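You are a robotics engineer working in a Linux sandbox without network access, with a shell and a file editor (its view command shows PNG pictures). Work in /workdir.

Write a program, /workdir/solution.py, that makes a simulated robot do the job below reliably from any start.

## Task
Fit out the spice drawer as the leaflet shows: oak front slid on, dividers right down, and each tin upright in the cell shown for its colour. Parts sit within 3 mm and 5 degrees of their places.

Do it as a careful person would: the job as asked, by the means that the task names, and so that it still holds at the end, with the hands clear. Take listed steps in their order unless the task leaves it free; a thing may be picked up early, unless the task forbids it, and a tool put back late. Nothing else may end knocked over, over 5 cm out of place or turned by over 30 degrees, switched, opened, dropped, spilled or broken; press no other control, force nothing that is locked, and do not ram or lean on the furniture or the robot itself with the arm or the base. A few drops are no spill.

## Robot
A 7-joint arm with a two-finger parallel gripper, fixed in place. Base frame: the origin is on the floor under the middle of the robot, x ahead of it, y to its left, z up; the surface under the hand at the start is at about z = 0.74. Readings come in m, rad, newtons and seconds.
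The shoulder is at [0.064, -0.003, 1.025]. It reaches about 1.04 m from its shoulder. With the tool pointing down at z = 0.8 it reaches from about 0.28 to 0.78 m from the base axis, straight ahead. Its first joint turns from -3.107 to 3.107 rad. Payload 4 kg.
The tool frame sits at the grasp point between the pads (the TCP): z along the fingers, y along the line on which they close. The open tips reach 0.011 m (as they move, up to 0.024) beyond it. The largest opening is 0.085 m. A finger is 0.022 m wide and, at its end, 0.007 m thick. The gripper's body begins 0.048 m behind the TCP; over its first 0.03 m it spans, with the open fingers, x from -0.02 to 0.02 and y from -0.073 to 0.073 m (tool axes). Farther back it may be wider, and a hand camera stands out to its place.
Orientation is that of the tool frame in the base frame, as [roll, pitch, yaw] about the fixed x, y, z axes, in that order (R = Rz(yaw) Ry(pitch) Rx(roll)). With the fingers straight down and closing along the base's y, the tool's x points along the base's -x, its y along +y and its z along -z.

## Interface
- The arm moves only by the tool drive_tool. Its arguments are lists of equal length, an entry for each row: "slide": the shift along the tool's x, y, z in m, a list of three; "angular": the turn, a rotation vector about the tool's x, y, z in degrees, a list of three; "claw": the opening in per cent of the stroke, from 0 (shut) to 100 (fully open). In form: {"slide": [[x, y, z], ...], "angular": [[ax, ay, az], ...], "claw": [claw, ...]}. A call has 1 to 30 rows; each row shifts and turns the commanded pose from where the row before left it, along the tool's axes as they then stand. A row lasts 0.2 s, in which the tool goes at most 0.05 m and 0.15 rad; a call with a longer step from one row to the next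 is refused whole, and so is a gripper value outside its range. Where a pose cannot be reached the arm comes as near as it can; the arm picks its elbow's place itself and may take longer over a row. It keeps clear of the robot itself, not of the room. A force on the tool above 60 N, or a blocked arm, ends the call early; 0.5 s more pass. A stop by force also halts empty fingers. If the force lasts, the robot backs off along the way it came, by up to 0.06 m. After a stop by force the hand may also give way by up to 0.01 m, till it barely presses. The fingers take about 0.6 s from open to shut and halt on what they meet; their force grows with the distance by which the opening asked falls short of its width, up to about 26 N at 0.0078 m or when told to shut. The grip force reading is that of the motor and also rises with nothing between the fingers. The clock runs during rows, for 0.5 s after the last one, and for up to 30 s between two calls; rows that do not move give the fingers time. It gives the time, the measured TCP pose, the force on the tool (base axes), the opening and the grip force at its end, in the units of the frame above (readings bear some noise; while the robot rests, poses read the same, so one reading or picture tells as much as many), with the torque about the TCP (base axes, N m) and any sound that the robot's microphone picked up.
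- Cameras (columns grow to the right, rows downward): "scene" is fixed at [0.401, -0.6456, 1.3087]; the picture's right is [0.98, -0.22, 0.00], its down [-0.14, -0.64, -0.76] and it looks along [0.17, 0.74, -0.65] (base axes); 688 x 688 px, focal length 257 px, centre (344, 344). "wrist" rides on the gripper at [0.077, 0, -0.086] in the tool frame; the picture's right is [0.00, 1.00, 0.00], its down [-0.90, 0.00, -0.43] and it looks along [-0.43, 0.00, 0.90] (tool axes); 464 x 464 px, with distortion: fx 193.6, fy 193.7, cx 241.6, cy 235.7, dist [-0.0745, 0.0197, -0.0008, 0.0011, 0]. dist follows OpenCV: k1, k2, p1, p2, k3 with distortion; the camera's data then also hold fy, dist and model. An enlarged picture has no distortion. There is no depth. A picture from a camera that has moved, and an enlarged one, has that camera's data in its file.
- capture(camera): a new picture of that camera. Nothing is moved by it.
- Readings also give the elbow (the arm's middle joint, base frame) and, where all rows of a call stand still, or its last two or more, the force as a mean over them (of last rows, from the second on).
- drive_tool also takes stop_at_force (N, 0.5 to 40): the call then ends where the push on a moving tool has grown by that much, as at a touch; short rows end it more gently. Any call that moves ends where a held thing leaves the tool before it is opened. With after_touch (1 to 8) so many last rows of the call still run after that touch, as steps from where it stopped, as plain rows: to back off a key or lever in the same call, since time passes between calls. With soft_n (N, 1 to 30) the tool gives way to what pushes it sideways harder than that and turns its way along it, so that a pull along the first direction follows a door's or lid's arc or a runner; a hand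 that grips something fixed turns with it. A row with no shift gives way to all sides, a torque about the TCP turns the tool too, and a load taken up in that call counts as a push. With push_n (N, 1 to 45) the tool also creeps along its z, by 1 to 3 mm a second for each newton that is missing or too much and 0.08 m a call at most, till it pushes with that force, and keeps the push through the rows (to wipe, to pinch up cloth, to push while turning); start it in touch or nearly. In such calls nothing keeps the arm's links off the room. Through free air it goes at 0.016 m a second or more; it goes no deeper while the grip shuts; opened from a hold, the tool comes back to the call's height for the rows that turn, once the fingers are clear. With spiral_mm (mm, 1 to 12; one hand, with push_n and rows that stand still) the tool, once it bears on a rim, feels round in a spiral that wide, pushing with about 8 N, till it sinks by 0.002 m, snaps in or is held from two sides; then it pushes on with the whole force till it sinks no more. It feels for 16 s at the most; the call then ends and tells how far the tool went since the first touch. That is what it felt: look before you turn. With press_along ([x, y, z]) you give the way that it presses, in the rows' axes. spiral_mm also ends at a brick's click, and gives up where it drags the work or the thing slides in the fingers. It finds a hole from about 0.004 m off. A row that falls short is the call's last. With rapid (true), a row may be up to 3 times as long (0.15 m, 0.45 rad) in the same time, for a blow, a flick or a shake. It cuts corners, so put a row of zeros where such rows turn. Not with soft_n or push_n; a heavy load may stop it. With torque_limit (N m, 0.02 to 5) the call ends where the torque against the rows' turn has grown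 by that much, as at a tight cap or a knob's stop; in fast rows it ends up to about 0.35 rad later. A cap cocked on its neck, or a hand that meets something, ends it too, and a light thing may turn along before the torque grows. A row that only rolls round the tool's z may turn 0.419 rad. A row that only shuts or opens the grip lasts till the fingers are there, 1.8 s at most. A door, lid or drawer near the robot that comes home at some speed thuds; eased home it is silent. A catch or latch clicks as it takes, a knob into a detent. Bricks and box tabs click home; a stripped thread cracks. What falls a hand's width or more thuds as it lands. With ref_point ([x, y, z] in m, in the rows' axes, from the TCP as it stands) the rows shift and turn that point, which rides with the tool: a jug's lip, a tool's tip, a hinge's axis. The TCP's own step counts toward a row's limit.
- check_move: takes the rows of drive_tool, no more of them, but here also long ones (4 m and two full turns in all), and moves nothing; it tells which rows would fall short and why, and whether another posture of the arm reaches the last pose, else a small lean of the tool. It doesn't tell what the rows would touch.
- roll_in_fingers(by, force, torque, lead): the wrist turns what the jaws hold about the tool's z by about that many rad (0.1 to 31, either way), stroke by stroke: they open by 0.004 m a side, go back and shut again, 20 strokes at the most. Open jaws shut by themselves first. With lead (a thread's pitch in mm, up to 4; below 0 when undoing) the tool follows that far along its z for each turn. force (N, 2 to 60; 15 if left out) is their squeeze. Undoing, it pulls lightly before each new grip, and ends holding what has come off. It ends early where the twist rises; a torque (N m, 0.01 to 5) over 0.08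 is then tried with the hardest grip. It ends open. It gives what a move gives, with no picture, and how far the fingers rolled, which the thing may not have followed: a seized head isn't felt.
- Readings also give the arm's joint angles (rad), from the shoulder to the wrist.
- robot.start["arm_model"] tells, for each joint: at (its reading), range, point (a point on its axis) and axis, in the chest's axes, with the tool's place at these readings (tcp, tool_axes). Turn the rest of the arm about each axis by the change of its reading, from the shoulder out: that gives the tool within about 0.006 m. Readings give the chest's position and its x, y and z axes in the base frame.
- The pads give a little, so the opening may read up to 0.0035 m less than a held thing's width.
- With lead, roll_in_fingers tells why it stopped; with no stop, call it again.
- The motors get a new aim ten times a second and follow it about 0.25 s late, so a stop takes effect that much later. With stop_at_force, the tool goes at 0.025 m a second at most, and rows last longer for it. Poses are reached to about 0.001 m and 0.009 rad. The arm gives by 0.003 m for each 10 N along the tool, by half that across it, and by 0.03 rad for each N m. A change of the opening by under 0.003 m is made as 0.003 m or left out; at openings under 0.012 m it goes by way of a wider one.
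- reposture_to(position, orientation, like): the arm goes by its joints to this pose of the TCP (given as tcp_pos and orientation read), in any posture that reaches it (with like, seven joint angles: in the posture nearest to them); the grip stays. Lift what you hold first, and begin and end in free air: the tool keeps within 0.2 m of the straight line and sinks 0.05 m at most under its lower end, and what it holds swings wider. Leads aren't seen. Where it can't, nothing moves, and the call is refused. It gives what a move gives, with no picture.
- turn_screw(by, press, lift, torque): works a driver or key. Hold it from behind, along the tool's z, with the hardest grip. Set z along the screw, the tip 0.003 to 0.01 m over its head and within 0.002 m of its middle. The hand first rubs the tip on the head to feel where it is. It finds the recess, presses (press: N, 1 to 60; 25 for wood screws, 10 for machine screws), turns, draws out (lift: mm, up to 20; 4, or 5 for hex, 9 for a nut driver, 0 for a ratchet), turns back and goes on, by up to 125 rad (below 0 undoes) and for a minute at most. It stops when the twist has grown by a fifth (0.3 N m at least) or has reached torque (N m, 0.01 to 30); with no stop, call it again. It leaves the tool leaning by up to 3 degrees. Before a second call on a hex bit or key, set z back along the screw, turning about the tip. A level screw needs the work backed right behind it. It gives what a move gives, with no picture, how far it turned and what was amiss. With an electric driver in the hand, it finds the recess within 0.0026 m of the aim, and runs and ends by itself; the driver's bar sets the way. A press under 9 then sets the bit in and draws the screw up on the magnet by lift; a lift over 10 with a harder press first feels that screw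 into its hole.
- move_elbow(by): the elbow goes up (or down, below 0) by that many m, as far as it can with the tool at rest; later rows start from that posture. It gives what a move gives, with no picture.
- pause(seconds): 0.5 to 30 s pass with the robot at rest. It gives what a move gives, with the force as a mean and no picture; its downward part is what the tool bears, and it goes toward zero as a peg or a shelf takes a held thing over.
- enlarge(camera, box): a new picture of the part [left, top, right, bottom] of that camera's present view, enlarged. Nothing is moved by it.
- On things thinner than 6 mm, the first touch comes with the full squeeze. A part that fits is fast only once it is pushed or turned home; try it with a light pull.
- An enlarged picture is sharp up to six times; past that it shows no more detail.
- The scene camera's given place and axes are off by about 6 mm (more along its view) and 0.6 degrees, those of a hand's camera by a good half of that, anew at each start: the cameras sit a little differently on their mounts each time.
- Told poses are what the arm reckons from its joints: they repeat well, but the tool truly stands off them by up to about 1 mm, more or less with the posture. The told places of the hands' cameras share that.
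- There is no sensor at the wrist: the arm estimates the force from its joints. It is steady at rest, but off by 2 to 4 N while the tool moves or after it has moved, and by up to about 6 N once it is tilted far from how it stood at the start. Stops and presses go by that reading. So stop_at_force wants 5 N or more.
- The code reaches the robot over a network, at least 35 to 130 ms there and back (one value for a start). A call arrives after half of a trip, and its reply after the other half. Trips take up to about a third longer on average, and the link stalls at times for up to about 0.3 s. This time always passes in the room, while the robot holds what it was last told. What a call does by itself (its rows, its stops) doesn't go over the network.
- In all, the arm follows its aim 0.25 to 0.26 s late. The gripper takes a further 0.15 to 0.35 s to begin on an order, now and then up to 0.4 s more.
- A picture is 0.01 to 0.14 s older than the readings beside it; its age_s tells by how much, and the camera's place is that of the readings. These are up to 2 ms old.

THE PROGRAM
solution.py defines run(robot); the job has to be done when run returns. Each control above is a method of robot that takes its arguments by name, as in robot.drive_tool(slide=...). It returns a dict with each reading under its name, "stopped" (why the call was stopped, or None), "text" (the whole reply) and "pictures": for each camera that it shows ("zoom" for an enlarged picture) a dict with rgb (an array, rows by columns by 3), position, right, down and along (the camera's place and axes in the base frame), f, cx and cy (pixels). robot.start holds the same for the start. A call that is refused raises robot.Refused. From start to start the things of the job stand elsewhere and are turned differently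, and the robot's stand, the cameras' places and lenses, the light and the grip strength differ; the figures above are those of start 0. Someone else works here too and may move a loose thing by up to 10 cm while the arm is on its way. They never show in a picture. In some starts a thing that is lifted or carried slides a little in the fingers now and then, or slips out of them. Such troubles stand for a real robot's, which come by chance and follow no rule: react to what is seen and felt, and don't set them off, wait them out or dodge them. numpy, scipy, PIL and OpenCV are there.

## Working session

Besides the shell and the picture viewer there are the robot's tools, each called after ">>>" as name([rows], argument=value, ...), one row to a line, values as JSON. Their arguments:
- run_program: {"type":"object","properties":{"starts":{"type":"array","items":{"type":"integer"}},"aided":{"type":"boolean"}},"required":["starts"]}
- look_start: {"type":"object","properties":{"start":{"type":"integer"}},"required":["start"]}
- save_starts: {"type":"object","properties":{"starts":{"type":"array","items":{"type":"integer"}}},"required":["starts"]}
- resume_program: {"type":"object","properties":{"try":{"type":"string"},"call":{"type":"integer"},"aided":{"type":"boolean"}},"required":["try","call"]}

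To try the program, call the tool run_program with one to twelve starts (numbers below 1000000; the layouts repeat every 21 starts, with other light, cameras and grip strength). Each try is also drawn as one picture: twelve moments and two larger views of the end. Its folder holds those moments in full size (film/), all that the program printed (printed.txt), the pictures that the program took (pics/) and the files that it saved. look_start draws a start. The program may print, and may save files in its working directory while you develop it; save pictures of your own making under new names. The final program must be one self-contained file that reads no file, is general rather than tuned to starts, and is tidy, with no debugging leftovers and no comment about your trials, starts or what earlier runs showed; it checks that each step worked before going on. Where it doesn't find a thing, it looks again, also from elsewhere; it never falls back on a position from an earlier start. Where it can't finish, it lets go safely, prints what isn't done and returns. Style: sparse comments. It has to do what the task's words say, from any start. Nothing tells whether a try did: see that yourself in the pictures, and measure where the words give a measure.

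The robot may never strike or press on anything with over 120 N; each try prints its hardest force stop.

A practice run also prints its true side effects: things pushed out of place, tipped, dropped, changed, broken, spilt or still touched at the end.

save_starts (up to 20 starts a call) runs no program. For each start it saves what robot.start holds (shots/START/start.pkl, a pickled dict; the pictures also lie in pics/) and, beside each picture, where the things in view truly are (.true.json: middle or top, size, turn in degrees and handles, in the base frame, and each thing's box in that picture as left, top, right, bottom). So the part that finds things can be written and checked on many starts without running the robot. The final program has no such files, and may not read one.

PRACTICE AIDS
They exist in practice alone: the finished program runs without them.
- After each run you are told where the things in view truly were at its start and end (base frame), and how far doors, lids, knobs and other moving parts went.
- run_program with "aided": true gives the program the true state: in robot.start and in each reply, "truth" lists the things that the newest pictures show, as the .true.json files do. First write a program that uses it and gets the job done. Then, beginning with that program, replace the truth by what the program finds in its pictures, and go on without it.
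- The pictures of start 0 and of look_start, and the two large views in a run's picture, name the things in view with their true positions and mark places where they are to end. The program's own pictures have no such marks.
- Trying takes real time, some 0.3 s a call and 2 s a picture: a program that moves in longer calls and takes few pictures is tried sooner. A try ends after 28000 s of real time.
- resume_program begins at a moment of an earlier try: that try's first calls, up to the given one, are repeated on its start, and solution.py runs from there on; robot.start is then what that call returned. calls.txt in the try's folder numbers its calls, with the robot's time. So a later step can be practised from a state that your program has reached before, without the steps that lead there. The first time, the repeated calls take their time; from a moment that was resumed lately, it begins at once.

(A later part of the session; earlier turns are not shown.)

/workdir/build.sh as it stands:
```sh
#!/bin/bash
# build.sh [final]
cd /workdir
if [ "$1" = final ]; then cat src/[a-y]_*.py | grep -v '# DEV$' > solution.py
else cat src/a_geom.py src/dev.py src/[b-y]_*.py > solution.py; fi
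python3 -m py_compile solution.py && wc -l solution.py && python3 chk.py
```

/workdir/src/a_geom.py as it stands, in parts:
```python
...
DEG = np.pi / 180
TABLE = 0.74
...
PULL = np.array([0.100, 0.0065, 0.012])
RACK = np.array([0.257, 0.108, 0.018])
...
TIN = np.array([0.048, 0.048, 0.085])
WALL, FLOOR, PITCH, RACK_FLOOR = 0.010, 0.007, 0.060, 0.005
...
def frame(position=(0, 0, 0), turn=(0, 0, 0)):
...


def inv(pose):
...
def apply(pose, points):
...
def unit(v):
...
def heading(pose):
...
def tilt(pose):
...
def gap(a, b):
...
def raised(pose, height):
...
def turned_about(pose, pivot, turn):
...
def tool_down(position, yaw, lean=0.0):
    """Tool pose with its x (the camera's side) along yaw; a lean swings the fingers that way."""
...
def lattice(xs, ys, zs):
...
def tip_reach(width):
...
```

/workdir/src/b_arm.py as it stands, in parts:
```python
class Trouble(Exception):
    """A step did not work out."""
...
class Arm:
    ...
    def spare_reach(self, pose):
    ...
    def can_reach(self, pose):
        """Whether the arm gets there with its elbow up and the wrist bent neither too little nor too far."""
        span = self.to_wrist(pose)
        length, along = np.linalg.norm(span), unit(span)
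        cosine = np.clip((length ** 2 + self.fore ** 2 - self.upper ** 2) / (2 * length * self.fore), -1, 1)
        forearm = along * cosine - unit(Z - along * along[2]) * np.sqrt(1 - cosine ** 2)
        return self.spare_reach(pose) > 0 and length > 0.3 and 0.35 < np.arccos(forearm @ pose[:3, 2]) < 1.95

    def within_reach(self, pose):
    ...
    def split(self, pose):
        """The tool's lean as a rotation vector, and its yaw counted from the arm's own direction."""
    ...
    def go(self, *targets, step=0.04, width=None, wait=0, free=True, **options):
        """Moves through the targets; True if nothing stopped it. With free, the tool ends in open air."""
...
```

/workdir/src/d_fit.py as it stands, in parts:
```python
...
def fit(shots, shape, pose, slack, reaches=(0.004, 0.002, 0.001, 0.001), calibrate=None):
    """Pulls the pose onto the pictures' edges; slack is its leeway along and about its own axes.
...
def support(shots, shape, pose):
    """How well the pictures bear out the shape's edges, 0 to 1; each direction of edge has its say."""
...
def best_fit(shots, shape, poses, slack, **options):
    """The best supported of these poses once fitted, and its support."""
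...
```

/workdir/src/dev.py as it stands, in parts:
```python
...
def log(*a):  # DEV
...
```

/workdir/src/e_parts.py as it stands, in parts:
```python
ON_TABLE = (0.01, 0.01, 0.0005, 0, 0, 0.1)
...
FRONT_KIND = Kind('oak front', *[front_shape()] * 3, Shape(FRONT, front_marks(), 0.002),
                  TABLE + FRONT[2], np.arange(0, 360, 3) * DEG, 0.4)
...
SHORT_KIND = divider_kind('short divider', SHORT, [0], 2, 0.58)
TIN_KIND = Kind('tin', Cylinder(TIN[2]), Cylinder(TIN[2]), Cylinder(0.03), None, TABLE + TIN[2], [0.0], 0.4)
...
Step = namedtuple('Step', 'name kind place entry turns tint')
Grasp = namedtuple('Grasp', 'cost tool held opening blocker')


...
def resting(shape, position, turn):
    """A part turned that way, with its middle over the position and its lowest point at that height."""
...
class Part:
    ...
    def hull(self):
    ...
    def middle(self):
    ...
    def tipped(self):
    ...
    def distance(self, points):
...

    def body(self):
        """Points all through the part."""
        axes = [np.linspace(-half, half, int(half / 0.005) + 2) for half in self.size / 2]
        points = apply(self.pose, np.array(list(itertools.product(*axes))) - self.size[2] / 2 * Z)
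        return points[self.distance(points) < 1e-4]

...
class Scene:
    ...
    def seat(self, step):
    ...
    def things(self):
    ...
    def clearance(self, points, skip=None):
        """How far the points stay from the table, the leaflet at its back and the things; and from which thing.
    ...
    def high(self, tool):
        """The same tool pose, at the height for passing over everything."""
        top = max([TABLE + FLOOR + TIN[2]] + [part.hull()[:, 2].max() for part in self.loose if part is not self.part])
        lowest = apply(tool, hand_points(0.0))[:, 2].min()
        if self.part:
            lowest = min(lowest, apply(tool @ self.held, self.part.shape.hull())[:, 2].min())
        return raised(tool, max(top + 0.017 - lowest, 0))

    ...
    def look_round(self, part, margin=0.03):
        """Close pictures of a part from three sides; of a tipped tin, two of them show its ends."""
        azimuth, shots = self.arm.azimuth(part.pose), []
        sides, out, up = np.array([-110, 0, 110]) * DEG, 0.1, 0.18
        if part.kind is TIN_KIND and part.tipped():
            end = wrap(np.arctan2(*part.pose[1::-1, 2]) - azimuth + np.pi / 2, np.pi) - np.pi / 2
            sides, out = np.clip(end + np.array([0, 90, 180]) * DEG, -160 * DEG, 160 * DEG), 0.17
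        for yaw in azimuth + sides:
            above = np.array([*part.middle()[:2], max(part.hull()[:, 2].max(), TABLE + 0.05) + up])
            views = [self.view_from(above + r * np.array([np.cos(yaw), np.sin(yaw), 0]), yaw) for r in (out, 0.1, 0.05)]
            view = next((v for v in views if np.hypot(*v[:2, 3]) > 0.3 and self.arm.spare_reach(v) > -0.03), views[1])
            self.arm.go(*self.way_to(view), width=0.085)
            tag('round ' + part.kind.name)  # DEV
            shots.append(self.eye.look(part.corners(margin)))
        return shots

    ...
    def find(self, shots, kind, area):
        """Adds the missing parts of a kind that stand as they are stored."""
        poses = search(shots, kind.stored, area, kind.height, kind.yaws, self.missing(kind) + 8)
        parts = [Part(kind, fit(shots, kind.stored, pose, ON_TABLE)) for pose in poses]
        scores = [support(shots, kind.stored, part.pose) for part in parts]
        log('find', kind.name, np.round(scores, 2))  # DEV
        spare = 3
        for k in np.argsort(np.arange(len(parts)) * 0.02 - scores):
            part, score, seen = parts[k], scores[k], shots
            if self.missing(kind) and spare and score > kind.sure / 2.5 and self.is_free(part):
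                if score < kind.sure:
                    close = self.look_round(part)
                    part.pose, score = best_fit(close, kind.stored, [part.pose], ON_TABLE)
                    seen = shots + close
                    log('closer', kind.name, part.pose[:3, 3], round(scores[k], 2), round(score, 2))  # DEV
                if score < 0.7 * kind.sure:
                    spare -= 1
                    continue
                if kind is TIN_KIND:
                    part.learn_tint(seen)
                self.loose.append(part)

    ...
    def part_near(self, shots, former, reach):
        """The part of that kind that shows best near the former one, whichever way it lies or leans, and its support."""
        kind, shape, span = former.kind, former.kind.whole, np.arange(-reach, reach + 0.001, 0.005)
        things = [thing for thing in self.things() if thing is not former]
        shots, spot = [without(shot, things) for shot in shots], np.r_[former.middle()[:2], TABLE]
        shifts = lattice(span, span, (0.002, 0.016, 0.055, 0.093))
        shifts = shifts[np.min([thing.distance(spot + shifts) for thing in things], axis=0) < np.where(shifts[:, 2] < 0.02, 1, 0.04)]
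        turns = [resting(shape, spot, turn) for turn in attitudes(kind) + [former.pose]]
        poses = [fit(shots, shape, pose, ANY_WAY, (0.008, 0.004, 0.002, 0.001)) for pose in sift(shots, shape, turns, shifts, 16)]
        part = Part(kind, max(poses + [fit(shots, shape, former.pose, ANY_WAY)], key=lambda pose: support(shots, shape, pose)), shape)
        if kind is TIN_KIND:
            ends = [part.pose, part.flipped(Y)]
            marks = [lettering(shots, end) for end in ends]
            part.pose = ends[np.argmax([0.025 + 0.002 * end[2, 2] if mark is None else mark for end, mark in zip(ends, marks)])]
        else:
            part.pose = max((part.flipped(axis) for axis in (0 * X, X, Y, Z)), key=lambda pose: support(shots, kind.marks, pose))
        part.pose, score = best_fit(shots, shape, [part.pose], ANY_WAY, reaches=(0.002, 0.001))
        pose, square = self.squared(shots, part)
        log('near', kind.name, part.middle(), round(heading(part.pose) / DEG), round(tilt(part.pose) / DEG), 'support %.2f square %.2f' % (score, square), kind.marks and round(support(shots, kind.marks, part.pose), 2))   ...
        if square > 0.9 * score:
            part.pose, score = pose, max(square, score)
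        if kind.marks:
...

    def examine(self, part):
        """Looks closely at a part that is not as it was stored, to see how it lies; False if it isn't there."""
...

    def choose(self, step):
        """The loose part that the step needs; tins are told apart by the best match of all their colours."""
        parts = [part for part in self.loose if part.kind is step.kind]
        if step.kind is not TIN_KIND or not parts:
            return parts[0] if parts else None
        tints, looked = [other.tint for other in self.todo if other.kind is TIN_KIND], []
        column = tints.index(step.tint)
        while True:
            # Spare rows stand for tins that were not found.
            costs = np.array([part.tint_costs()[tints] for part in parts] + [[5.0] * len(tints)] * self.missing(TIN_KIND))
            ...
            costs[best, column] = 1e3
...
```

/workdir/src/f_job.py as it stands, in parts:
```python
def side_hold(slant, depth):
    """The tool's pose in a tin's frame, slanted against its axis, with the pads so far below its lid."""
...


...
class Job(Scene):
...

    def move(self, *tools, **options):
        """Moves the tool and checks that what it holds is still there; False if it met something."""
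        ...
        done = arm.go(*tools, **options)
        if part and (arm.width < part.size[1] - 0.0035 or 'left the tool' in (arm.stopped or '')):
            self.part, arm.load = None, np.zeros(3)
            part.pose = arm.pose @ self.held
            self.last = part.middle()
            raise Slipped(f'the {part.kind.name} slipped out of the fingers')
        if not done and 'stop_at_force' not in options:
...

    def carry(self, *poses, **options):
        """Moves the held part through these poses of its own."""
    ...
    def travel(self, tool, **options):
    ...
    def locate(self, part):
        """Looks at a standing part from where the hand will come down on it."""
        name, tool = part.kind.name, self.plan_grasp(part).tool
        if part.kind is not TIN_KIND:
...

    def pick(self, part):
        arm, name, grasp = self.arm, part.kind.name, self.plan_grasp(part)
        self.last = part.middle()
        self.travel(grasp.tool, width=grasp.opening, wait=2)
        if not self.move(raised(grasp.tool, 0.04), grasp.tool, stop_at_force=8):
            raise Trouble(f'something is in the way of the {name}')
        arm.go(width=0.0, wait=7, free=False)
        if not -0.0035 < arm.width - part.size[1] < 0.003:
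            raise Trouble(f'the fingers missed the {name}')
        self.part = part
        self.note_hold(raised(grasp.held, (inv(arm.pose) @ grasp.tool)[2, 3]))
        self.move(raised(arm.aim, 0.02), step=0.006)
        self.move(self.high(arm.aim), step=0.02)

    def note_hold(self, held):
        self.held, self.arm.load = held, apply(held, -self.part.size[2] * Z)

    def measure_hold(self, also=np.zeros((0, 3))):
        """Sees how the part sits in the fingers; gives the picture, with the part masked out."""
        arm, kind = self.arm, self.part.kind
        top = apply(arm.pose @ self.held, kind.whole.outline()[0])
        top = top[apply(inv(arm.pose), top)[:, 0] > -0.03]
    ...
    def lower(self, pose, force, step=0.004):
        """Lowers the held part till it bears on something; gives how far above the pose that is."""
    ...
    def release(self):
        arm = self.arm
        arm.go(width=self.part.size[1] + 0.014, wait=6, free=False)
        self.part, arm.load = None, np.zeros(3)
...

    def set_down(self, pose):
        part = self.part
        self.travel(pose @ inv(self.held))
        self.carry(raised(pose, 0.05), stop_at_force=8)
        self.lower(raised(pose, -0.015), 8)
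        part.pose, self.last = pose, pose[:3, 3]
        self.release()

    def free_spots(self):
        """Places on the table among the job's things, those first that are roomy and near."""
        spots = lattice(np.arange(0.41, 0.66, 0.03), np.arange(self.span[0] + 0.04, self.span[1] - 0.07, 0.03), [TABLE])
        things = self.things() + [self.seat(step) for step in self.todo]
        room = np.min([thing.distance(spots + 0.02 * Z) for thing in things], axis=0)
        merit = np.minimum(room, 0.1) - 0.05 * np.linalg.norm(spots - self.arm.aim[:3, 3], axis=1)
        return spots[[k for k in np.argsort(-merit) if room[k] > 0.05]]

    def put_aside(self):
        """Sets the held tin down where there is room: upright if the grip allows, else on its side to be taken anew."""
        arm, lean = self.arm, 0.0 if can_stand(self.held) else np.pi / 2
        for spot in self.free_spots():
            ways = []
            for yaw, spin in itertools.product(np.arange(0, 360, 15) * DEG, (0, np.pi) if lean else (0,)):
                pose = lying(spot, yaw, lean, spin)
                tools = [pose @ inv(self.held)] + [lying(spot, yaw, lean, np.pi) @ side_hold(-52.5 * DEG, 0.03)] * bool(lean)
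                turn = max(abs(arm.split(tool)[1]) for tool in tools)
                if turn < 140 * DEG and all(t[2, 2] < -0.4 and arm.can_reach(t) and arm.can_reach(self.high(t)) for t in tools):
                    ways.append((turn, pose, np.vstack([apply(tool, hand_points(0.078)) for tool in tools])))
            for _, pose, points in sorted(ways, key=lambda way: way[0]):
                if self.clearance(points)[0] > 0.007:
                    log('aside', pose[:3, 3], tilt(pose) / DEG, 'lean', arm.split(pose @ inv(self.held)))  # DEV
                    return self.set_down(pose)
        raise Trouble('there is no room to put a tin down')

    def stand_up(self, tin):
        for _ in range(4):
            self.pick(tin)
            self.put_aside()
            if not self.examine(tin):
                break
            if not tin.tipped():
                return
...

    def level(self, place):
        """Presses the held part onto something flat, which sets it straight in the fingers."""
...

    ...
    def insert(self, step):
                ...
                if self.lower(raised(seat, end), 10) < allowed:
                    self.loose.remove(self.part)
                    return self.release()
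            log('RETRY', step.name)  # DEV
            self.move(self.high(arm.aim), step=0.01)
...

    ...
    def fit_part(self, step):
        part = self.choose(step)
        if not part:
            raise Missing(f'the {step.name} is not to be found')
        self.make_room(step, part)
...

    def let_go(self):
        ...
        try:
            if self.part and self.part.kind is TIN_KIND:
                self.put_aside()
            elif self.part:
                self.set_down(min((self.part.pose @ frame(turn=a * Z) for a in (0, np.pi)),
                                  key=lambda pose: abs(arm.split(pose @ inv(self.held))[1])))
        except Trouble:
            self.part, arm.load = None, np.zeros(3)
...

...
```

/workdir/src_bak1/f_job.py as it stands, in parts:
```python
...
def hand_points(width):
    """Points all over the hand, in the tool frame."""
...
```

```bash
cd /workdir; cat o1.txt o2.txt | grep -v "^         near" | cut -c1-250; echo; grep -h -A0 "near" o1.txt | head -12
```

```text
021_start1 find oak front [([0.725, -0.287, 0.832], 0.69), ([0.392, -0.626, 0.832], 0.18), ([0.631, 0.063, 0.832], 0.23), ([0.71, -0.315, 0.832], 0.22)]
021_start1 find long divider [([0.746, 0.036, 0.789], 0.21), ([0.627, -0.009, 0.789], 0.28), ([0.756, 0.095, 0.789], 0.2), ([0.74, -0.024, 0.789], 0.2), ([0.712, 0.017, 0.789], 0.22)]
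021_start1 find short divider [([0.714, 0.106, 0.789], 0.46), ([0.737, -0.049, 0.789], 0.44), ([0.712, -0.048, 0.789], 0.37), ([0.498, 0.088, 0.789], 0.26), ([0.715, 0.126, 0.789], 0.27)]
021_start1 long divider [0.771 0.032 0.766] -95.0 68 [0.755, 0.778]
    far [ 0.8 -0.1  0.3] yaw 85 tilt 67 sup 0.58 101s
    close [ 0.7  0.  -0.2] yaw 85 tilt 67 sup 0.70 14s
021_start1 short divider [ 0.71  -0.049  0.78 ] -96.0 0 [0.758, 0.802]
    far [ 0.3  0.1 -0. ] yaw 84 tilt 0 sup 0.64 23s
    close [ 0.4  0.7 -0. ] yaw 84 tilt 0 sup 0.64 5s
021_start1 short divider [0.731 0.102 0.776] -95.0 41 [0.757, 0.794]
    far [ 0.1 -0.3  0.3] yaw -95 tilt 41 sup 0.68 24s
    close [ 0.6 -0.  -0.2] yaw -95 tilt 40 sup 0.66 6s
  nothing there:
    short divider 0.0
    oak front 0.0
021_start6 find oak front [([0.794, -0.23, 0.832], 0.67)]
021_start6 find long divider [([0.626, -0.009, 0.789], 0.26), ([0.723, 0.034, 0.788], 0.29), ([0.734, -0.02, 0.788], 0.28), ([0.784, -0.544, 0.789], 0.2), ([0.846, -0.544, 0.789], 0.21), ([0.711, 0.098, 0.788], 0.21)]
021_start6 find short divider [([0.711, 0.095, 0.788], 0.63), ([0.741, -0.054, 0.788], 0.56), ([0.637, 0.084, 0.789], 0.24), ([0.562, -0.155, 0.789], 0.28), ([0.572, 0.136, 0.789], 0.29), ([0.497, -0.111, 0.789], 0.25), ([0.717, -0.058, 0.789], 0.31)
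021_start6 long divider [0.807 0.03  0.754] -84.0 91 [0.74, 0.768]
    far [-0.2  1.2 -1.1] yaw 96 tilt 91 sup 0.58 45s
    close [-0.7  1.1 -1.3] yaw 96 tilt 91 sup 0.62 15s
021_start6 short divider [ 0.713 -0.061  0.78 ] -79.0 0 [0.758, 0.802]
    far [-0.9  1.4 -0. ] yaw 101 tilt 0 sup 0.70 24s
    close [-1.1  0.8 -0. ] yaw 101 tilt 0 sup 0.61 6s
021_start6 short divider [0.656 0.077 0.758] -90.0 116 [0.74, 0.777]
    far [ 0.2  1.7 -1.9] yaw 90 tilt 110 sup 0.41 50s
    close [-0.5  1.5 -0.8] yaw 90 tilt 116 sup 0.55 6s
  nothing there:
    short divider 0.3179765258973438
    oak front 0.260958447603531
022_start2 find oak front [([0.562, 0.135, 0.832], 0.2), ([0.282, 0.062, 0.832], 0.21), ([0.809, 0.381, 0.832], 0.24)]
022_start2 find long divider [([0.787, -0.019, 0.789], 0.43), ([0.787, -0.079, 0.789], 0.26), ([0.787, 0.041, 0.789], 0.3), ([0.621, -0.06, 0.789], 0.19), ([0.787, 0.099, 0.789], 0.23), ([0.787, -0.139, 0.789], 0.21), ([0.622, 0.003, 0.789], 0.22)]
022_start2 find short divider [([0.745, 0.063, 0.789], 0.51), ([0.748, -0.097, 0.789], 0.36), ([0.709, 0.063, 0.789], 0.35), ([0.711, -0.097, 0.789], 0.39), ([0.578, 0.099, 0.789], 0.3), ([0.787, -0.109, 0.789], 0.33), ([0.787, 0.073, 0.789], 0.36)]
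022_start2 oak front [ 0.727 -0.31   0.749] 8.0 90 [0.74, 0.758]
    far [-0.9 -0.6 -0. ] yaw 97 tilt 90 sup 0.32 29s
    close [-0.3 -0.2 -0.3] yaw 97 tilt 94 sup 0.58 7s
022_start2 short divider [0.705 0.063 0.78 ] -92.0 0 [0.758, 0.802]
    far [ 0.1 -0.5 -2.5] yaw 88 tilt 0 sup 0.65 30s
    close [38.3 -0.1 -2.2] yaw 87 tilt 0 sup 0.58 6s
022_start2 short divider [0.743 0.063 0.78 ] -92.0 0 [0.758, 0.802]
    far [-37.9  -0.5  -2.5] yaw 88 tilt 0 sup 0.65 25s
    close [-38.4  -0.7  -2.7] yaw 88 tilt 1 sup 0.51 7s
  nothing there:
    short divider 0.2876792976523307
    oak front 0.0
021_start7 find oak front [([0.693, -0.36, 0.831], 0.65), ([0.79, 0.02, 0.832], 0.16), ([0.267, 0.098, 0.832], 0.18), ([0.69, -0.332, 0.832], 0.22), ([0.777, -0.123, 0.832], 0.18)]
021_start7 find long divider [([0.627, -0.06, 0.789], 0.26), ([0.811, -0.105, 0.789], 0.23), ([0.397, -0.595, 0.789], 0.2)]
021_start7 find short divider [([0.755, -0.122, 0.789], 0.51), ([0.73, 0.031, 0.789], 0.56), ([0.811, -0.017, 0.789], 0.26), ([0.562, -0.204, 0.789], 0.25), ([0.809, 0.036, 0.789], 0.26)]
021_start7 long divider [ 0.788 -0.055  0.766] -90.0 90 [0.757, 0.775]
    far [ 0.2  0.4 -0.6] yaw 90 tilt 89 sup 0.52 77s
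    close [ 0.3  0.3 -0.2] yaw 90 tilt 90 sup 0.71 23s
021_start7 short divider [ 0.679 -0.112  0.743] -91.0 90 [0.74, 0.746]
    far [ 0.6  0.6 -0. ] yaw 89 tilt 90 sup 0.59 22s
    close [0.9 0.4 0.6] yaw 89 tilt 93 sup 0.56 6s
021_start7 short divider [0.782 0.026 0.761] -91.0 90 [0.758, 0.764]
    far [ 32.9 -46.2  11.1] yaw 92 tilt 22 sup 0.00 16s
    close [ 34.  -57.1  20.2] yaw 90 tilt 151 sup 0.11 5s
  nothing there:
    short divider 0.0
    oak front 0.21524937772000804
021_start8 find oak front [([0.705, -0.368, 0.833], 0.6), ([0.63, -0.027, 0.832], 0.21), ([0.63, 0.003, 0.832], 0.27), ([0.703, -0.0, 0.832], 0.16), ([0.63, -0.061, 0.832], 0.22)]
021_start8 find long divider [([0.756, -0.07, 0.79], 0.46), ([0.755, -0.13, 0.79], 0.34), ([0.757, -0.01, 0.79], 0.36), ([0.755, -0.19, 0.789], 0.26), ([0.626, -0.111, 0.788], 0.3), ([0.758, 0.05, 0.789], 0.29), ([0.674, -0.083, 0.789], 0.3)]
021_start8 find short divider [([0.675, 0.007, 0.789], 0.69), ([0.673, -0.145, 0.789], 0.61), ([0.755, -0.161, 0.789], 0.34), ([0.757, -0.035, 0.789], 0.49), ([0.756, -0.103, 0.789], 0.36), ([0.723, -0.001, 0.789], 0.26), ([0.757, 0.02, 0.789], 0.3)]
021_start8 short divider [ 0.728 -0.139  0.767] -91.0 69 [0.756, 0.777]
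    far [-0.2 -1.   0.2] yaw 89 tilt 68 sup 0.55 40s
    close [ 0.1 -0.8 -0.1] yaw -91 tilt 69 sup 0.70 8s
021_start8 short divider [0.72 0.   0.78] -64.0 0 [0.758, 0.802]
    far [-0.2 -1.1  0. ] yaw 116 tilt 0 sup 0.58 24s
    close [-0.2 -0.9  0. ] yaw 116 tilt 0 sup 0.62 4s
  nothing there:
    short divider 0.06666179890853575
    oak front 0.15132758457328727
022_start10 find oak front [([0.721, -0.385, 0.832], 0.56), ([0.631, -0.119, 0.832], 0.26), ([0.711, 0.02, 0.832], 0.16), ([0.631, -0.141, 0.832], 0.23)]
022_start10 find long divider [([0.746, -0.052, 0.789], 0.59), ([0.747, -0.112, 0.789], 0.42), ([0.745, 0.007, 0.789], 0.4), ([0.748, -0.172, 0.789], 0.34), ([0.627, -0.111, 0.789], 0.27), ([0.726, -0.054, 0.789], 0.2), ([0.744, 0.067, 0.789], 0.31)]
022_start10 find short divider [([0.712, 0.023, 0.789], 0.59), ([0.666, -0.129, 0.789], 0.5), ([0.747, -0.147, 0.789], 0.5), ([0.745, -0.027, 0.789], 0.48), ([0.746, -0.087, 0.789], 0.5), ([0.745, 0.038, 0.789], 0.46), ([0.5, -0.209, 0.789], 0.24)]
022_start10 short divider [0.685 0.027 0.767] -89.0 67 [0.755, 0.778]
    far [ 0.6 -0.3 -1.3] yaw 91 tilt 68 sup 0.65 31s
    close [ 0.6 -0.5 -0.8] yaw 91 tilt 67 sup 0.61 8s
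022_start10 short divider [ 0.698 -0.13   0.761] -92.0 90 [0.758, 0.764]
    far [ 0.  -0.6 -0. ] yaw 88 tilt 90 sup 0.65 38s
    close [-0.1 -0.7 -0. ] yaw -92 tilt 90 sup 0.57 8s
  nothing there:
    short divider 0.05999999999999999
    oak front 0.27675947062476525

         near long divider [0.7718 0.0319 0.7663] 85 67 support 0.58 square 0.00 0.88
--
         near long divider [0.7717 0.032  0.7658] 85 67 support 0.70 square 0.00 0.86
--
         near short divider [ 0.7104 -0.0489  0.78  ] 84 0 support 0.64 square 0.64 0.5
--
         near short divider [ 0.7102 -0.0484  0.78  ] 84 1 support 0.64 square 0.61 0.39
--
         near short divider [0.7311 0.1017 0.7763] -95 41 support 0.68 square 0.00 0.54
--
         near short divider [0.7316 0.102  0.7758] -95 40 support 0.66 square 0.00 0.82
--
```

```bash
cd /workdir; grep -h "near" o1.txt o2.txt | awk '$0!~/square 0.00/' | cut -c10-120; grep -h "^grasp" runs/020_*/log.txt | awk '{for(i=1;i<=NF;i++) if($i ~ /^[0-9]+\.[0-9]+$/){print $i, $2; break}}' | sort -n | tail -5
python3 - <<'E'
p='src/e_parts.py'; s=open(p).read()
s=s.replace("if square > 0.9 * score:","if square > 0.75 * score:")
s=s.replace('''        parts = [Part(kind, fit(shots, kind.stored, pose, ON_TABLE)) for pose in poses]
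        scores = [support(shots, kind.stored, part.pose) for part in parts]
''','''        # A divider that has dropped may stand on the rack beside its slot.
        lifts = (0, RACK[2] - RACK_FLOOR) if self.rack and kind.whole.size[1] < 0.01 else (0,)
        fits = [best_fit(shots, kind.stored, [raised(pose, lift) for lift in lifts], ON_TABLE) for pose in poses]
        parts, scores = [Part(kind, pose) for pose, _ in fits], [score for _, score in fits]
''')
s=s.replace('''        """Close pictures of a part from three sides; of a tipped tin, two of them show its ends."""''','''        """Close pictures of a part from three sides; of a tipped tin, two of them show its ends."""''')
s=s.replace("sides, out, up = np.array([-110, 0, 110]) * DEG, 0.1, 0.18","sides, top = np.array([-110, 0, 110]) * DEG, max(part.hull()[:, 2].max(), TABLE + 0.05)\n        out = 0.17 if abs(part.pose[2, 0]) > 0.5 else 0.1")
s=s.replace('''        for yaw in azimuth + sides:
            above = np.array([*part.middle()[:2], max(part.hull()[:, 2].max(), TABLE + 0.05) + up])
''','''        above = np.r_[part.middle()[:2], top + 0.18]
        for yaw in azimuth + sides:
''')
s=s.replace('''    def choose(self, step):
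        """The loose part that the step needs; tins are told apart by the best match of all their colours."""
        parts = [part for part in self.loose if part.kind is step.kind]
        if step.kind is not TIN_KIND or not parts:
            return parts[0] if parts else None
''','''    def choose_tin(self, step, parts):
        """The tin that the step needs, by the best match of all their colours."""
''')
s=s.replace("Grasp = namedtuple('Grasp', 'cost tool held opening blocker')\n","")
s=s.replace('''    def body(self):
        """Points all through the part."""
        axes = [np.linspace(-half, half, int(half / 0.005) + 2) for half in self.size / 2]
        points = apply(self.pose, np.array(list(itertools.product(*axes))) - self.size[2] / 2 * Z)
''','''    def body(self):
        """Points all through the part."""
        axes = [np.linspace(-half, half, int(half / 0.005) + 2) for half in self.size / 2]
        points = apply(self.pose, lattice(*axes) - self.size[2] / 2 * Z)
''')
open(p,'w').write(s)

p='src/b_arm.py'; s=open(p).read()
s=s.replace('''        """Whether the arm gets there with its elbow up and the wrist bent neither too little nor too far."""''','''        """Whether the arm gets there with its elbow up and the wrist bent down, neither too little nor too far."""''')
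s=s.replace('''        return self.spare_reach(pose) > 0 and length > 0.3 and 0.35 < np.arccos(forearm @ pose[:3, 2]) < 1.95
''','''        down = np.cross(unit(np.cross(Z, along)), forearm)
        return self.spare_reach(pose) > 0 and length > 0.3 and down @ pose[:3, 2] > 0 and 0.35 < np.arccos(forearm @ pose[:3, 2]) < 1.95
''')
open(p,'w').write(s)

p='src/f_job.py'; s=open(p).read()
a=s.index('def side_hold'); b=s.index('    def move(self')
s=s[:a]+'''# The tool's pose, the part's pose in the tool, the width held, the opening on the way in, and what is in the way.
Grasp = namedtuple('Grasp', 'cost tool held width opening blocker', defaults=[None] * 5)

# Ways to put a part down, each with the number of grips that it then still needs to stand upright.
RESTS = [(0, frame())] + [(grips, frame(turn=side * np.pi / 2 * axis)) for grips, axis in ((1, Y), (2, X)) for side in (1, -1)]
GRIP_COST = 5


def best_rest(held):
    return next(((grips, rest) for grips, rest in RESTS if (rest @ inv(held))[2, 2] < -np.cos(62 * DEG)), (np.inf, None))


def pinch(base, width, depth, slant):
    """The tool over the base, closing along its y and slanted about that, with the fingers' foremost corner so deep."""
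    pad = (0.01 * np.cos(slant) + 0.011 * abs(np.sin(slant)) - depth) * Z
    return base @ tool_down(pad, 0.0, slant) @ frame((0.01 - tip_reach(width)) * Z)


def tin_holds():
    """Holds from all sides: cost, the tool's pose in the tin's frame, width and openings."""
    for slant, depth in itertools.product(np.arange(-150, 151, 7.5) * DEG, (0.017, 0.03, 0.042, 0.055, 0.068)):
        hold = tool_down(-depth * Z, 0.0, slant) @ frame((0.01 - tip_reach(TIN[0])) * Z)
        yield 0.3 * abs(slant) + 10 * abs(depth - 0.0425 + 0.02 * np.cos(slant)), hold, TIN[0], (0.078, 0.064)


def board_holds(kind):
    """Likewise for a board: by its faces, or from one face by its edges, its grooves or its finger pull."""
    (a, b), h = kind.whole.size[:2] / 2, kind.whole.size[2]
    xs, on_face = (0.015, -0.015, 0.045, -0.045), {side: frame((0, side * b, 0), -side * np.pi / 2 * X) for side in (1, -1)}
    rims = [frame((x, 0, -h * k), k * np.pi * X) for x in xs for k in (0, 1)]
    rims += [frame((side * a, 0, -h / 2), side * np.pi / 2 * Y) for side in (1, -1)]
    spots = [(cost, rim, 2 * b, depth, (2 * b + 0.02, 2 * b + 0.012)) for rim in rims for cost, depth in ((0, 0.022), (0.7, 0.013))]
    if kind is FRONT_KIND:
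        spots += [(0.7, frame(-0.052 * Z) @ on_face[1] @ frame(turn=np.pi / 2 * Z), 0.068, 0.0055, (0.073,)),
                  (0.7, frame(-(h + PULL[2]) / 2 * Z) @ on_face[-1], h - PULL[2], 0.0055, (0.085,))]
    else:
        spots += [(0.7, frame((x, 0, -h / 2)) @ face, h, 0.0045, (h + 0.012, h + 0.006)) for x in xs for face in on_face.values()]
    for (cost, base, width, depth, openings), slant, spin in itertools.product(spots, np.arange(-45, 46, 7.5) * DEG, (0, np.pi)):
        hold = pinch(base @ frame(turn=spin * Z), width, depth, slant)
        yield cost + 5 * abs(base[0, 3]), hold, width, openings


class Job(Scene):
    """Handles the parts; trim is added to the aim in the drawer, to make up for how far off the tins have landed."""

    def __init__(self, robot):
        super().__init__(robot)
        self.trim, self.grasp, self.failed = np.zeros(3), None, []

    def fallen_grasps(self, part):
        """Ways to take a part that does not stand; a tin is taken with the jaws closing on the level."""
        if part.kind is TIN_KIND:
            axis = frame(part.pose[:3, 3], np.arctan2(*part.pose[1::-1, 2]) * Z) @ frame(turn=tilt(part.pose) * Y)
            bases = [axis @ frame(turn=spin * Z) for spin in np.arange(0, 360, 15) * DEG]
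            bases, holds = [base for base in bases if abs(base[2, 1]) < 0.3], tin_holds()
        else:
            bases, holds = [part.pose], board_holds(part.kind)
        for (cost, hold, width, openings), base in itertools.product(holds, bases):
            tool = base @ hold
            if tool[2, 2] < -np.cos(58 * DEG) and self.arm.can_reach(tool):
                (grips, rest), yaw = best_rest(inv(hold)), abs(self.arm.split(tool)[1])
                palm = hand_points(openings[-1])[hand_points(openings[-1])[:, 2] < -0.02]
                if rest is not None and yaw < 150 * DEG and part.distance(apply(tool, palm)).min() > 0.002:
                    cost_now = cost + GRIP_COST * grips + 2 + tool[2, 2] + (rest @ hold)[2, 2] + yaw / 10
                    for k, opening in enumerate(openings):
                        yield Grasp(cost_now + 0.2 * k, tool, inv(hold), width, opening)

    def grasps(self, part):
        """Ways to take a part that stands; far out, the hand tips towards it."""
        if part.kind is TIN_KIND:
            azimuth = self.arm.azimuth(part.pose) - heading(part.pose)
            bases = [(part.pose @ frame(turn=(azimuth + a * DEG) * Z), 0.0, 0.027, abs(a) / 300) for a in range(-120, 121, 15)]
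            openings = (0.072, 0.062)
        elif part.kind is FRONT_KIND:
            bases, openings = [(part.pose, x, 0.03, abs(x) * 20) for x in (0, -0.015, 0.015)], (0.046, 0.036)
        else:
            depths = ((0.02 if part.kind is SHORT_KIND else 0.027, 0), (0.008, 1.5))
            bases, openings = [(part.pose @ frame(turn=a * Z), 0.0, *depth) for a in (0, np.pi) for depth in depths], (0.022,)
        for (base, x, depth, cost), lean in itertools.product(bases, np.array([0, 8, -8, 16, -16, 24, -24]) * DEG):
            hold = pinch(frame(x * X), part.size[1], depth, lean)
            pad, inward = apply(hold, (tip_reach(part.size[1]) - 0.01) * Z), np.sign(apply(inv(base), self.arm.shoulder)[1])
            for tip in np.arange(0, 20) * DEG:
                tool = base @ turned_about(hold, pad, -inward * tip * X)
                if self.arm.spare_reach(raised(tool, 0.015)) > 0:
                    for k, opening in enumerate(openings):
                        yield Grasp(cost + abs(lean) + 5 * tip + 0.2 * k, tool, inv(hold), part.size[1], opening)
                    break

    def plan_grasp(self, part, worst=np.inf):
        """The best grasp, given the room for the hand and those that have failed before."""
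        best = Grasp(worst)
        for grasp in sorted(self.fallen_grasps(part) if part.tipped() else self.grasps(part), key=lambda grasp: grasp.cost):
            if grasp.cost > best.cost:
                break
            hand = hand_points(grasp.opening)
            room, nearest = self.clearance(apply(grasp.tool, np.vstack([hand, hand[::3] - 0.03 * Z, hand[::3] - 0.06 * Z])), part)
            cost = grasp.cost + 100 * max(0.014 - room, 0) + 1000 * max(0.004 - room, 0)
            cost += sum(np.abs((inv(tool) @ grasp.tool - np.eye(4)) * [1, 1, 1, 20]).max() < 0.2 for tool in self.failed)
            if cost < best.cost:
                best = grasp._replace(cost=cost, blocker=nearest if room < 0.002 else None)
        return best

    def grasp_for(self, part):
        grasp = self.plan_grasp(part)
        if grasp.tool is None:
            raise Trouble(f'the {part.kind.name} is out of reach')
        log('grasp', part.kind.name, round(grasp.cost, 2), grasp.tool[:3, 3], 'yaw', round(heading(grasp.tool) / DEG), 'lean', self.arm.split(grasp.tool)[0] / DEG, grasp.width, grasp.opening, 'pad', inv(grasp.held)[:3, 3] * 1e3)  # DEV
        return grasp

    def holds_it(self):
        return -max(0.0035, 0.1 * self.grasp.width) < self.arm.width - self.grasp.width

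'''+s[b:]
s=s.replace('''        if part and (arm.width < part.size[1] - 0.0035 or 'left the tool' in (arm.stopped or '')):
            self.part, arm.load = None, np.zeros(3)
            part.pose = arm.pose @ self.held
            self.last = part.middle()
''','''        if part and (not self.holds_it() or 'left the tool' in (arm.stopped or '')):
            self.part, arm.load = None, np.zeros(3)
            part.pose = arm.pose @ self.held
''')
s=s.replace("name, tool = part.kind.name, self.plan_grasp(part).tool","name, tool = part.kind.name, self.grasp_for(part).tool")
a=s.index('    def pick(self'); b=s.index('    def note_hold')
s=s[:a]+'''    def pick(self, part):
        arm, name, grasp = self.arm, part.kind.name, self.grasp_for(part)
        self.grasp, self.lost = grasp, [part] + [other for other in self.lost if other is not part]
        self.failed.append(grasp.tool)
        self.travel(grasp.tool @ frame(-0.06 * Z), width=grasp.opening, wait=2)
        if not self.move(*self.way_down(grasp.tool), stop_at_force=8):
            raise Trouble(f'something is in the way of the {name}')
        arm.go(width=0.0, wait=7, free=False)
        if not self.holds_it() or arm.width > grasp.width + 0.003:
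            raise Trouble(f'the fingers missed the {name}')
        self.part = part
        self.failed.pop()
        self.note_hold(raised(grasp.held, (inv(arm.pose) @ grasp.tool)[2, 3]))
        self.move(raised(arm.aim, 0.02), step=0.006)
        self.move(self.high(arm.aim), step=0.02)

    def way_down(self, tool):
        """The last stretch to a grasp runs along the fingers."""
        return tool @ frame(-min(0.06, np.linalg.norm(self.arm.aim[:3, 3] - tool[:3, 3])) * Z), tool

'''+s[b:]
s=s.replace("arm.go(width=self.part.size[1] + 0.014, wait=6, free=False)","arm.go(width=min(self.grasp.width + 0.014, self.grasp.opening), wait=6, free=False)")
a=s.index('    def set_down('); b=s.index('    def level(')
s=s[:a]+'''    def set_down(self, pose):
        self.travel(pose @ inv(self.held))
        if not self.carry(raised(pose, 0.012), stop_at_force=8) and self.part.kind is not TIN_KIND:
            log('early touch')  # DEV
        self.lower(raised(pose, -0.012), 7, 0.0015)
        self.part.pose = self.arm.pose @ self.held
        self.release()

    def places(self, rest):
        """Poses for the held part in that attitude among the job's things; a divider on end leans on a tin."""
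        shape = self.part.kind.whole
        (length, thick), yaws = shape.size[:2], np.arange(0, 360, 15) * DEG
        if abs(rest[2, 0]) > 0.5 and thick < 0.01:
            lean = thick / length + 4 * DEG
            out = (TIN[0] + thick) / 2 + 0.002 + (TIN[2] - length / 2) * lean
            poses = [resting(shape, (0, side * out, 0), frame(turn=side * lean * X) @ rest) for side in (1, -1)]
            spots = [(tin, np.r_[tin.pose[:2, 3], TABLE]) for tin in self.loose if tin.kind is TIN_KIND and not tin.tipped()]
        else:
            poses = [resting(shape, (0, 0, 0), rest)]
            spots = [(None, spot) for spot in lattice(np.arange(0.41, 0.72, 0.03), np.arange(*self.span, 0.03), [TABLE])]
        return [(prop, frame(spot, yaw * Z) @ pose) for prop, spot in spots for yaw in yaws for pose in poses]

    def plan_aside(self):
        """Where to put the held part down: upright if the grip allows, else so that the next grip does better."""
        arm, kind, (grips, rest) = self.arm, self.part.kind, best_rest(self.held)
        props, poses = zip(*self.places(rest))
        body = Part(kind, frame()).body()
        bodies = np.array([apply(pose, body[::len(body) // 60]) for pose in poses])
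        room = np.min([bodies[..., 0] - 0.34, bodies[..., 1] - self.span[0] + 0.02, self.span[1] - bodies[..., 1] - 0.02], axis=(0, 2))
        for thing in self.things() + [self.seat(step) for step in self.todo]:
            room = np.minimum(room, thing.distance(bodies).min(1) + [prop is thing for prop in props])
        ways = [(0.05 * gap(pose, arm.aim) + 0.01 * abs(arm.split(pose @ inv(self.held))[1]) - min(spare, 0.06), pose)
                for pose, spare in zip(poses, room) if spare > 0.015]
        for _, pose in sorted(ways, key=lambda way: way[0]):
            tool, hand = pose @ inv(self.held), hand_points(self.grasp.opening)
            if (abs(arm.split(tool)[1]) < 140 * DEG and arm.can_reach(tool) and arm.can_reach(self.high(tool))
                    and self.clearance(apply(tool, np.vstack([hand, hand[::3] - 0.035 * Z])))[0] > 0.007
                    and self.plan_grasp(Part(kind, pose), max(GRIP_COST * grips - 1, 2)).tool is not None):
                log('aside', pose[:3, 3], tilt(pose) / DEG, 'lean', arm.split(tool))  # DEV
                return pose
        raise Trouble(f'there is no room to put the {kind.name} down')

    def stand_aside(self, part):
        """Takes a part up and puts it down where there is room, as often as it takes to get it upright."""
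        for _ in range(5):
            if not part.tipped():
                self.locate(part)
            self.pick(part)
            self.set_down(self.plan_aside())
            if not self.examine(part):
                break
            if not part.tipped():
                return
        raise Trouble(f'the {part.kind.name} does not stand yet')

    def make_room(self, step, part):
        """Stands the part and all fallen tins up, and puts aside what is in the way of the fingers or in the part's place."""
        place = self.seat(step).body()
        for _ in range(10):
            awkward = [other for other in self.loose if (other.tipped() and (other is part or other.kind is TIN_KIND))
                       or (other is not part and other.distance(place).min() < 0.004)]
            target = max(awkward, key=lambda other: other.middle()[2], default=part)
            grasp = self.plan_grasp(target)
            if grasp.blocker in self.loose and self.plan_grasp(grasp.blocker).cost < grasp.cost:
                self.stand_aside(grasp.blocker)
                if target.tipped() and not self.examine(target):
                    break
            elif awkward:
                self.stand_aside(target)
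            else:
                return
        raise Trouble(f'the way to the {step.name} is not clear')

'''+s[b:]
s=s.replace('''        if not self.carry(raised(pose, 0.012), stop_at_force=8) and self.part.kind is not TIN_KIND:
            log('early touch')  # DEV
        self.lower(raised(pose, -0.012), 7, 0.0015)
''','''        if self.carry(raised(pose, 0.008), stop_at_force=8):
            self.lower(raised(pose, -0.012), 7, 0.0015)
''')
s=s.replace('''        part = self.choose(step)
        if not part:
''','''        parts = [part for part in self.loose if part.kind is step.kind]
        if step.kind is TIN_KIND:
            part = self.choose_tin(step, parts)
        else:
            part = min(parts, key=lambda part: self.plan_grasp(part).cost, default=None)
        if not part:
''')
s=s.replace('''                    self.loose.remove(self.part)
                    return self.release()''','''                    self.loose.remove(self.part)
                    self.part.pose = seat
                    return self.release()''')
s=s.replace('''            if self.part and self.part.kind is TIN_KIND:
                self.put_aside()
            elif self.part:
                self.set_down(min((self.part.pose @ frame(turn=a * Z) for a in (0, np.pi)),
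                                  key=lambda pose: abs(arm.split(pose @ inv(self.held))[1])))
''','''            if self.part:
                self.set_down(self.plan_aside() if self.part.kind is TIN_KIND else self.part.pose)
''')
open(p,'w').write(s)
E
./build.sh
```

```text
near short divider [ 0.7104 -0.0489  0.78  ] 84 0 support 0.64 square 0.64 0.5
near short divider [ 0.7102 -0.0484  0.78  ] 84 1 support 0.64 square 0.61 0.39
near short divider [0.8326 0.0401 0.7589] 91 23 support 0.40 square 0.08 0.0
near short divider [ 0.7125 -0.0596  0.7791] 101 0 support 0.70 square 0.65 0.48
near short divider [ 0.7121 -0.0599  0.779 ] 101 0 support 0.61 square 0.56 0.38
near short divider [ 0.7674 -0.0117  0.7844] 101 17 support 0.36 square 0.13 0.16
near oak front [ 0.726  -0.3106  0.7498] 97 89 support 0.32 square 0.31 0.37
near oak front [ 0.7267 -0.3102  0.7487] 97 94 support 0.58 square 0.48 0.72
near short divider [0.7051 0.0625 0.7775] 88 0 support 0.65 square 0.53 0.48
near short divider [0.7433 0.0629 0.7778] 87 0 support 0.58 square 0.39 0.47
near short divider [0.7051 0.0625 0.7775] 88 0 support 0.65 square 0.53 0.48
near short divider [0.7046 0.0623 0.7773] 88 1 support 0.51 square 0.35 0.4
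near short divider [ 0.6797 -0.1114  0.7421] 89 89 support 0.59 square 0.57 0.85
near short divider [ 0.6799 -0.1116  0.7436] 89 93 support 0.56 square 0.49 0.76
near short divider [0.7286 0.0305 0.7779] -91 1 support 0.40 square 0.32 0.1
near short divider [ 0.7194 -0.0014  0.7816] 115 0 support 0.58 square 0.55 0.37
near short divider [ 0.7198 -0.0009  0.7803] 116 0 support 0.66 square 0.66 0.32
near oak front [ 0.7175 -0.0164  0.7675] -91 91 support 0.18 square 0.16 0.08
near short divider [ 0.6983 -0.1305  0.7601] 89 89 support 0.65 square 0.61 0.88
near short divider [ 0.698  -0.1306  0.7605] -92 91 support 0.57 square 0.54 0.82
near short divider [ 0.7872 -0.0423  0.7779] 88 18 support 0.39 square 0.10 0.03
1.21 oak
1.21 oak
1.71 oak
1.71 oak
1.71 oak
1547 solution.py
unused: []
```

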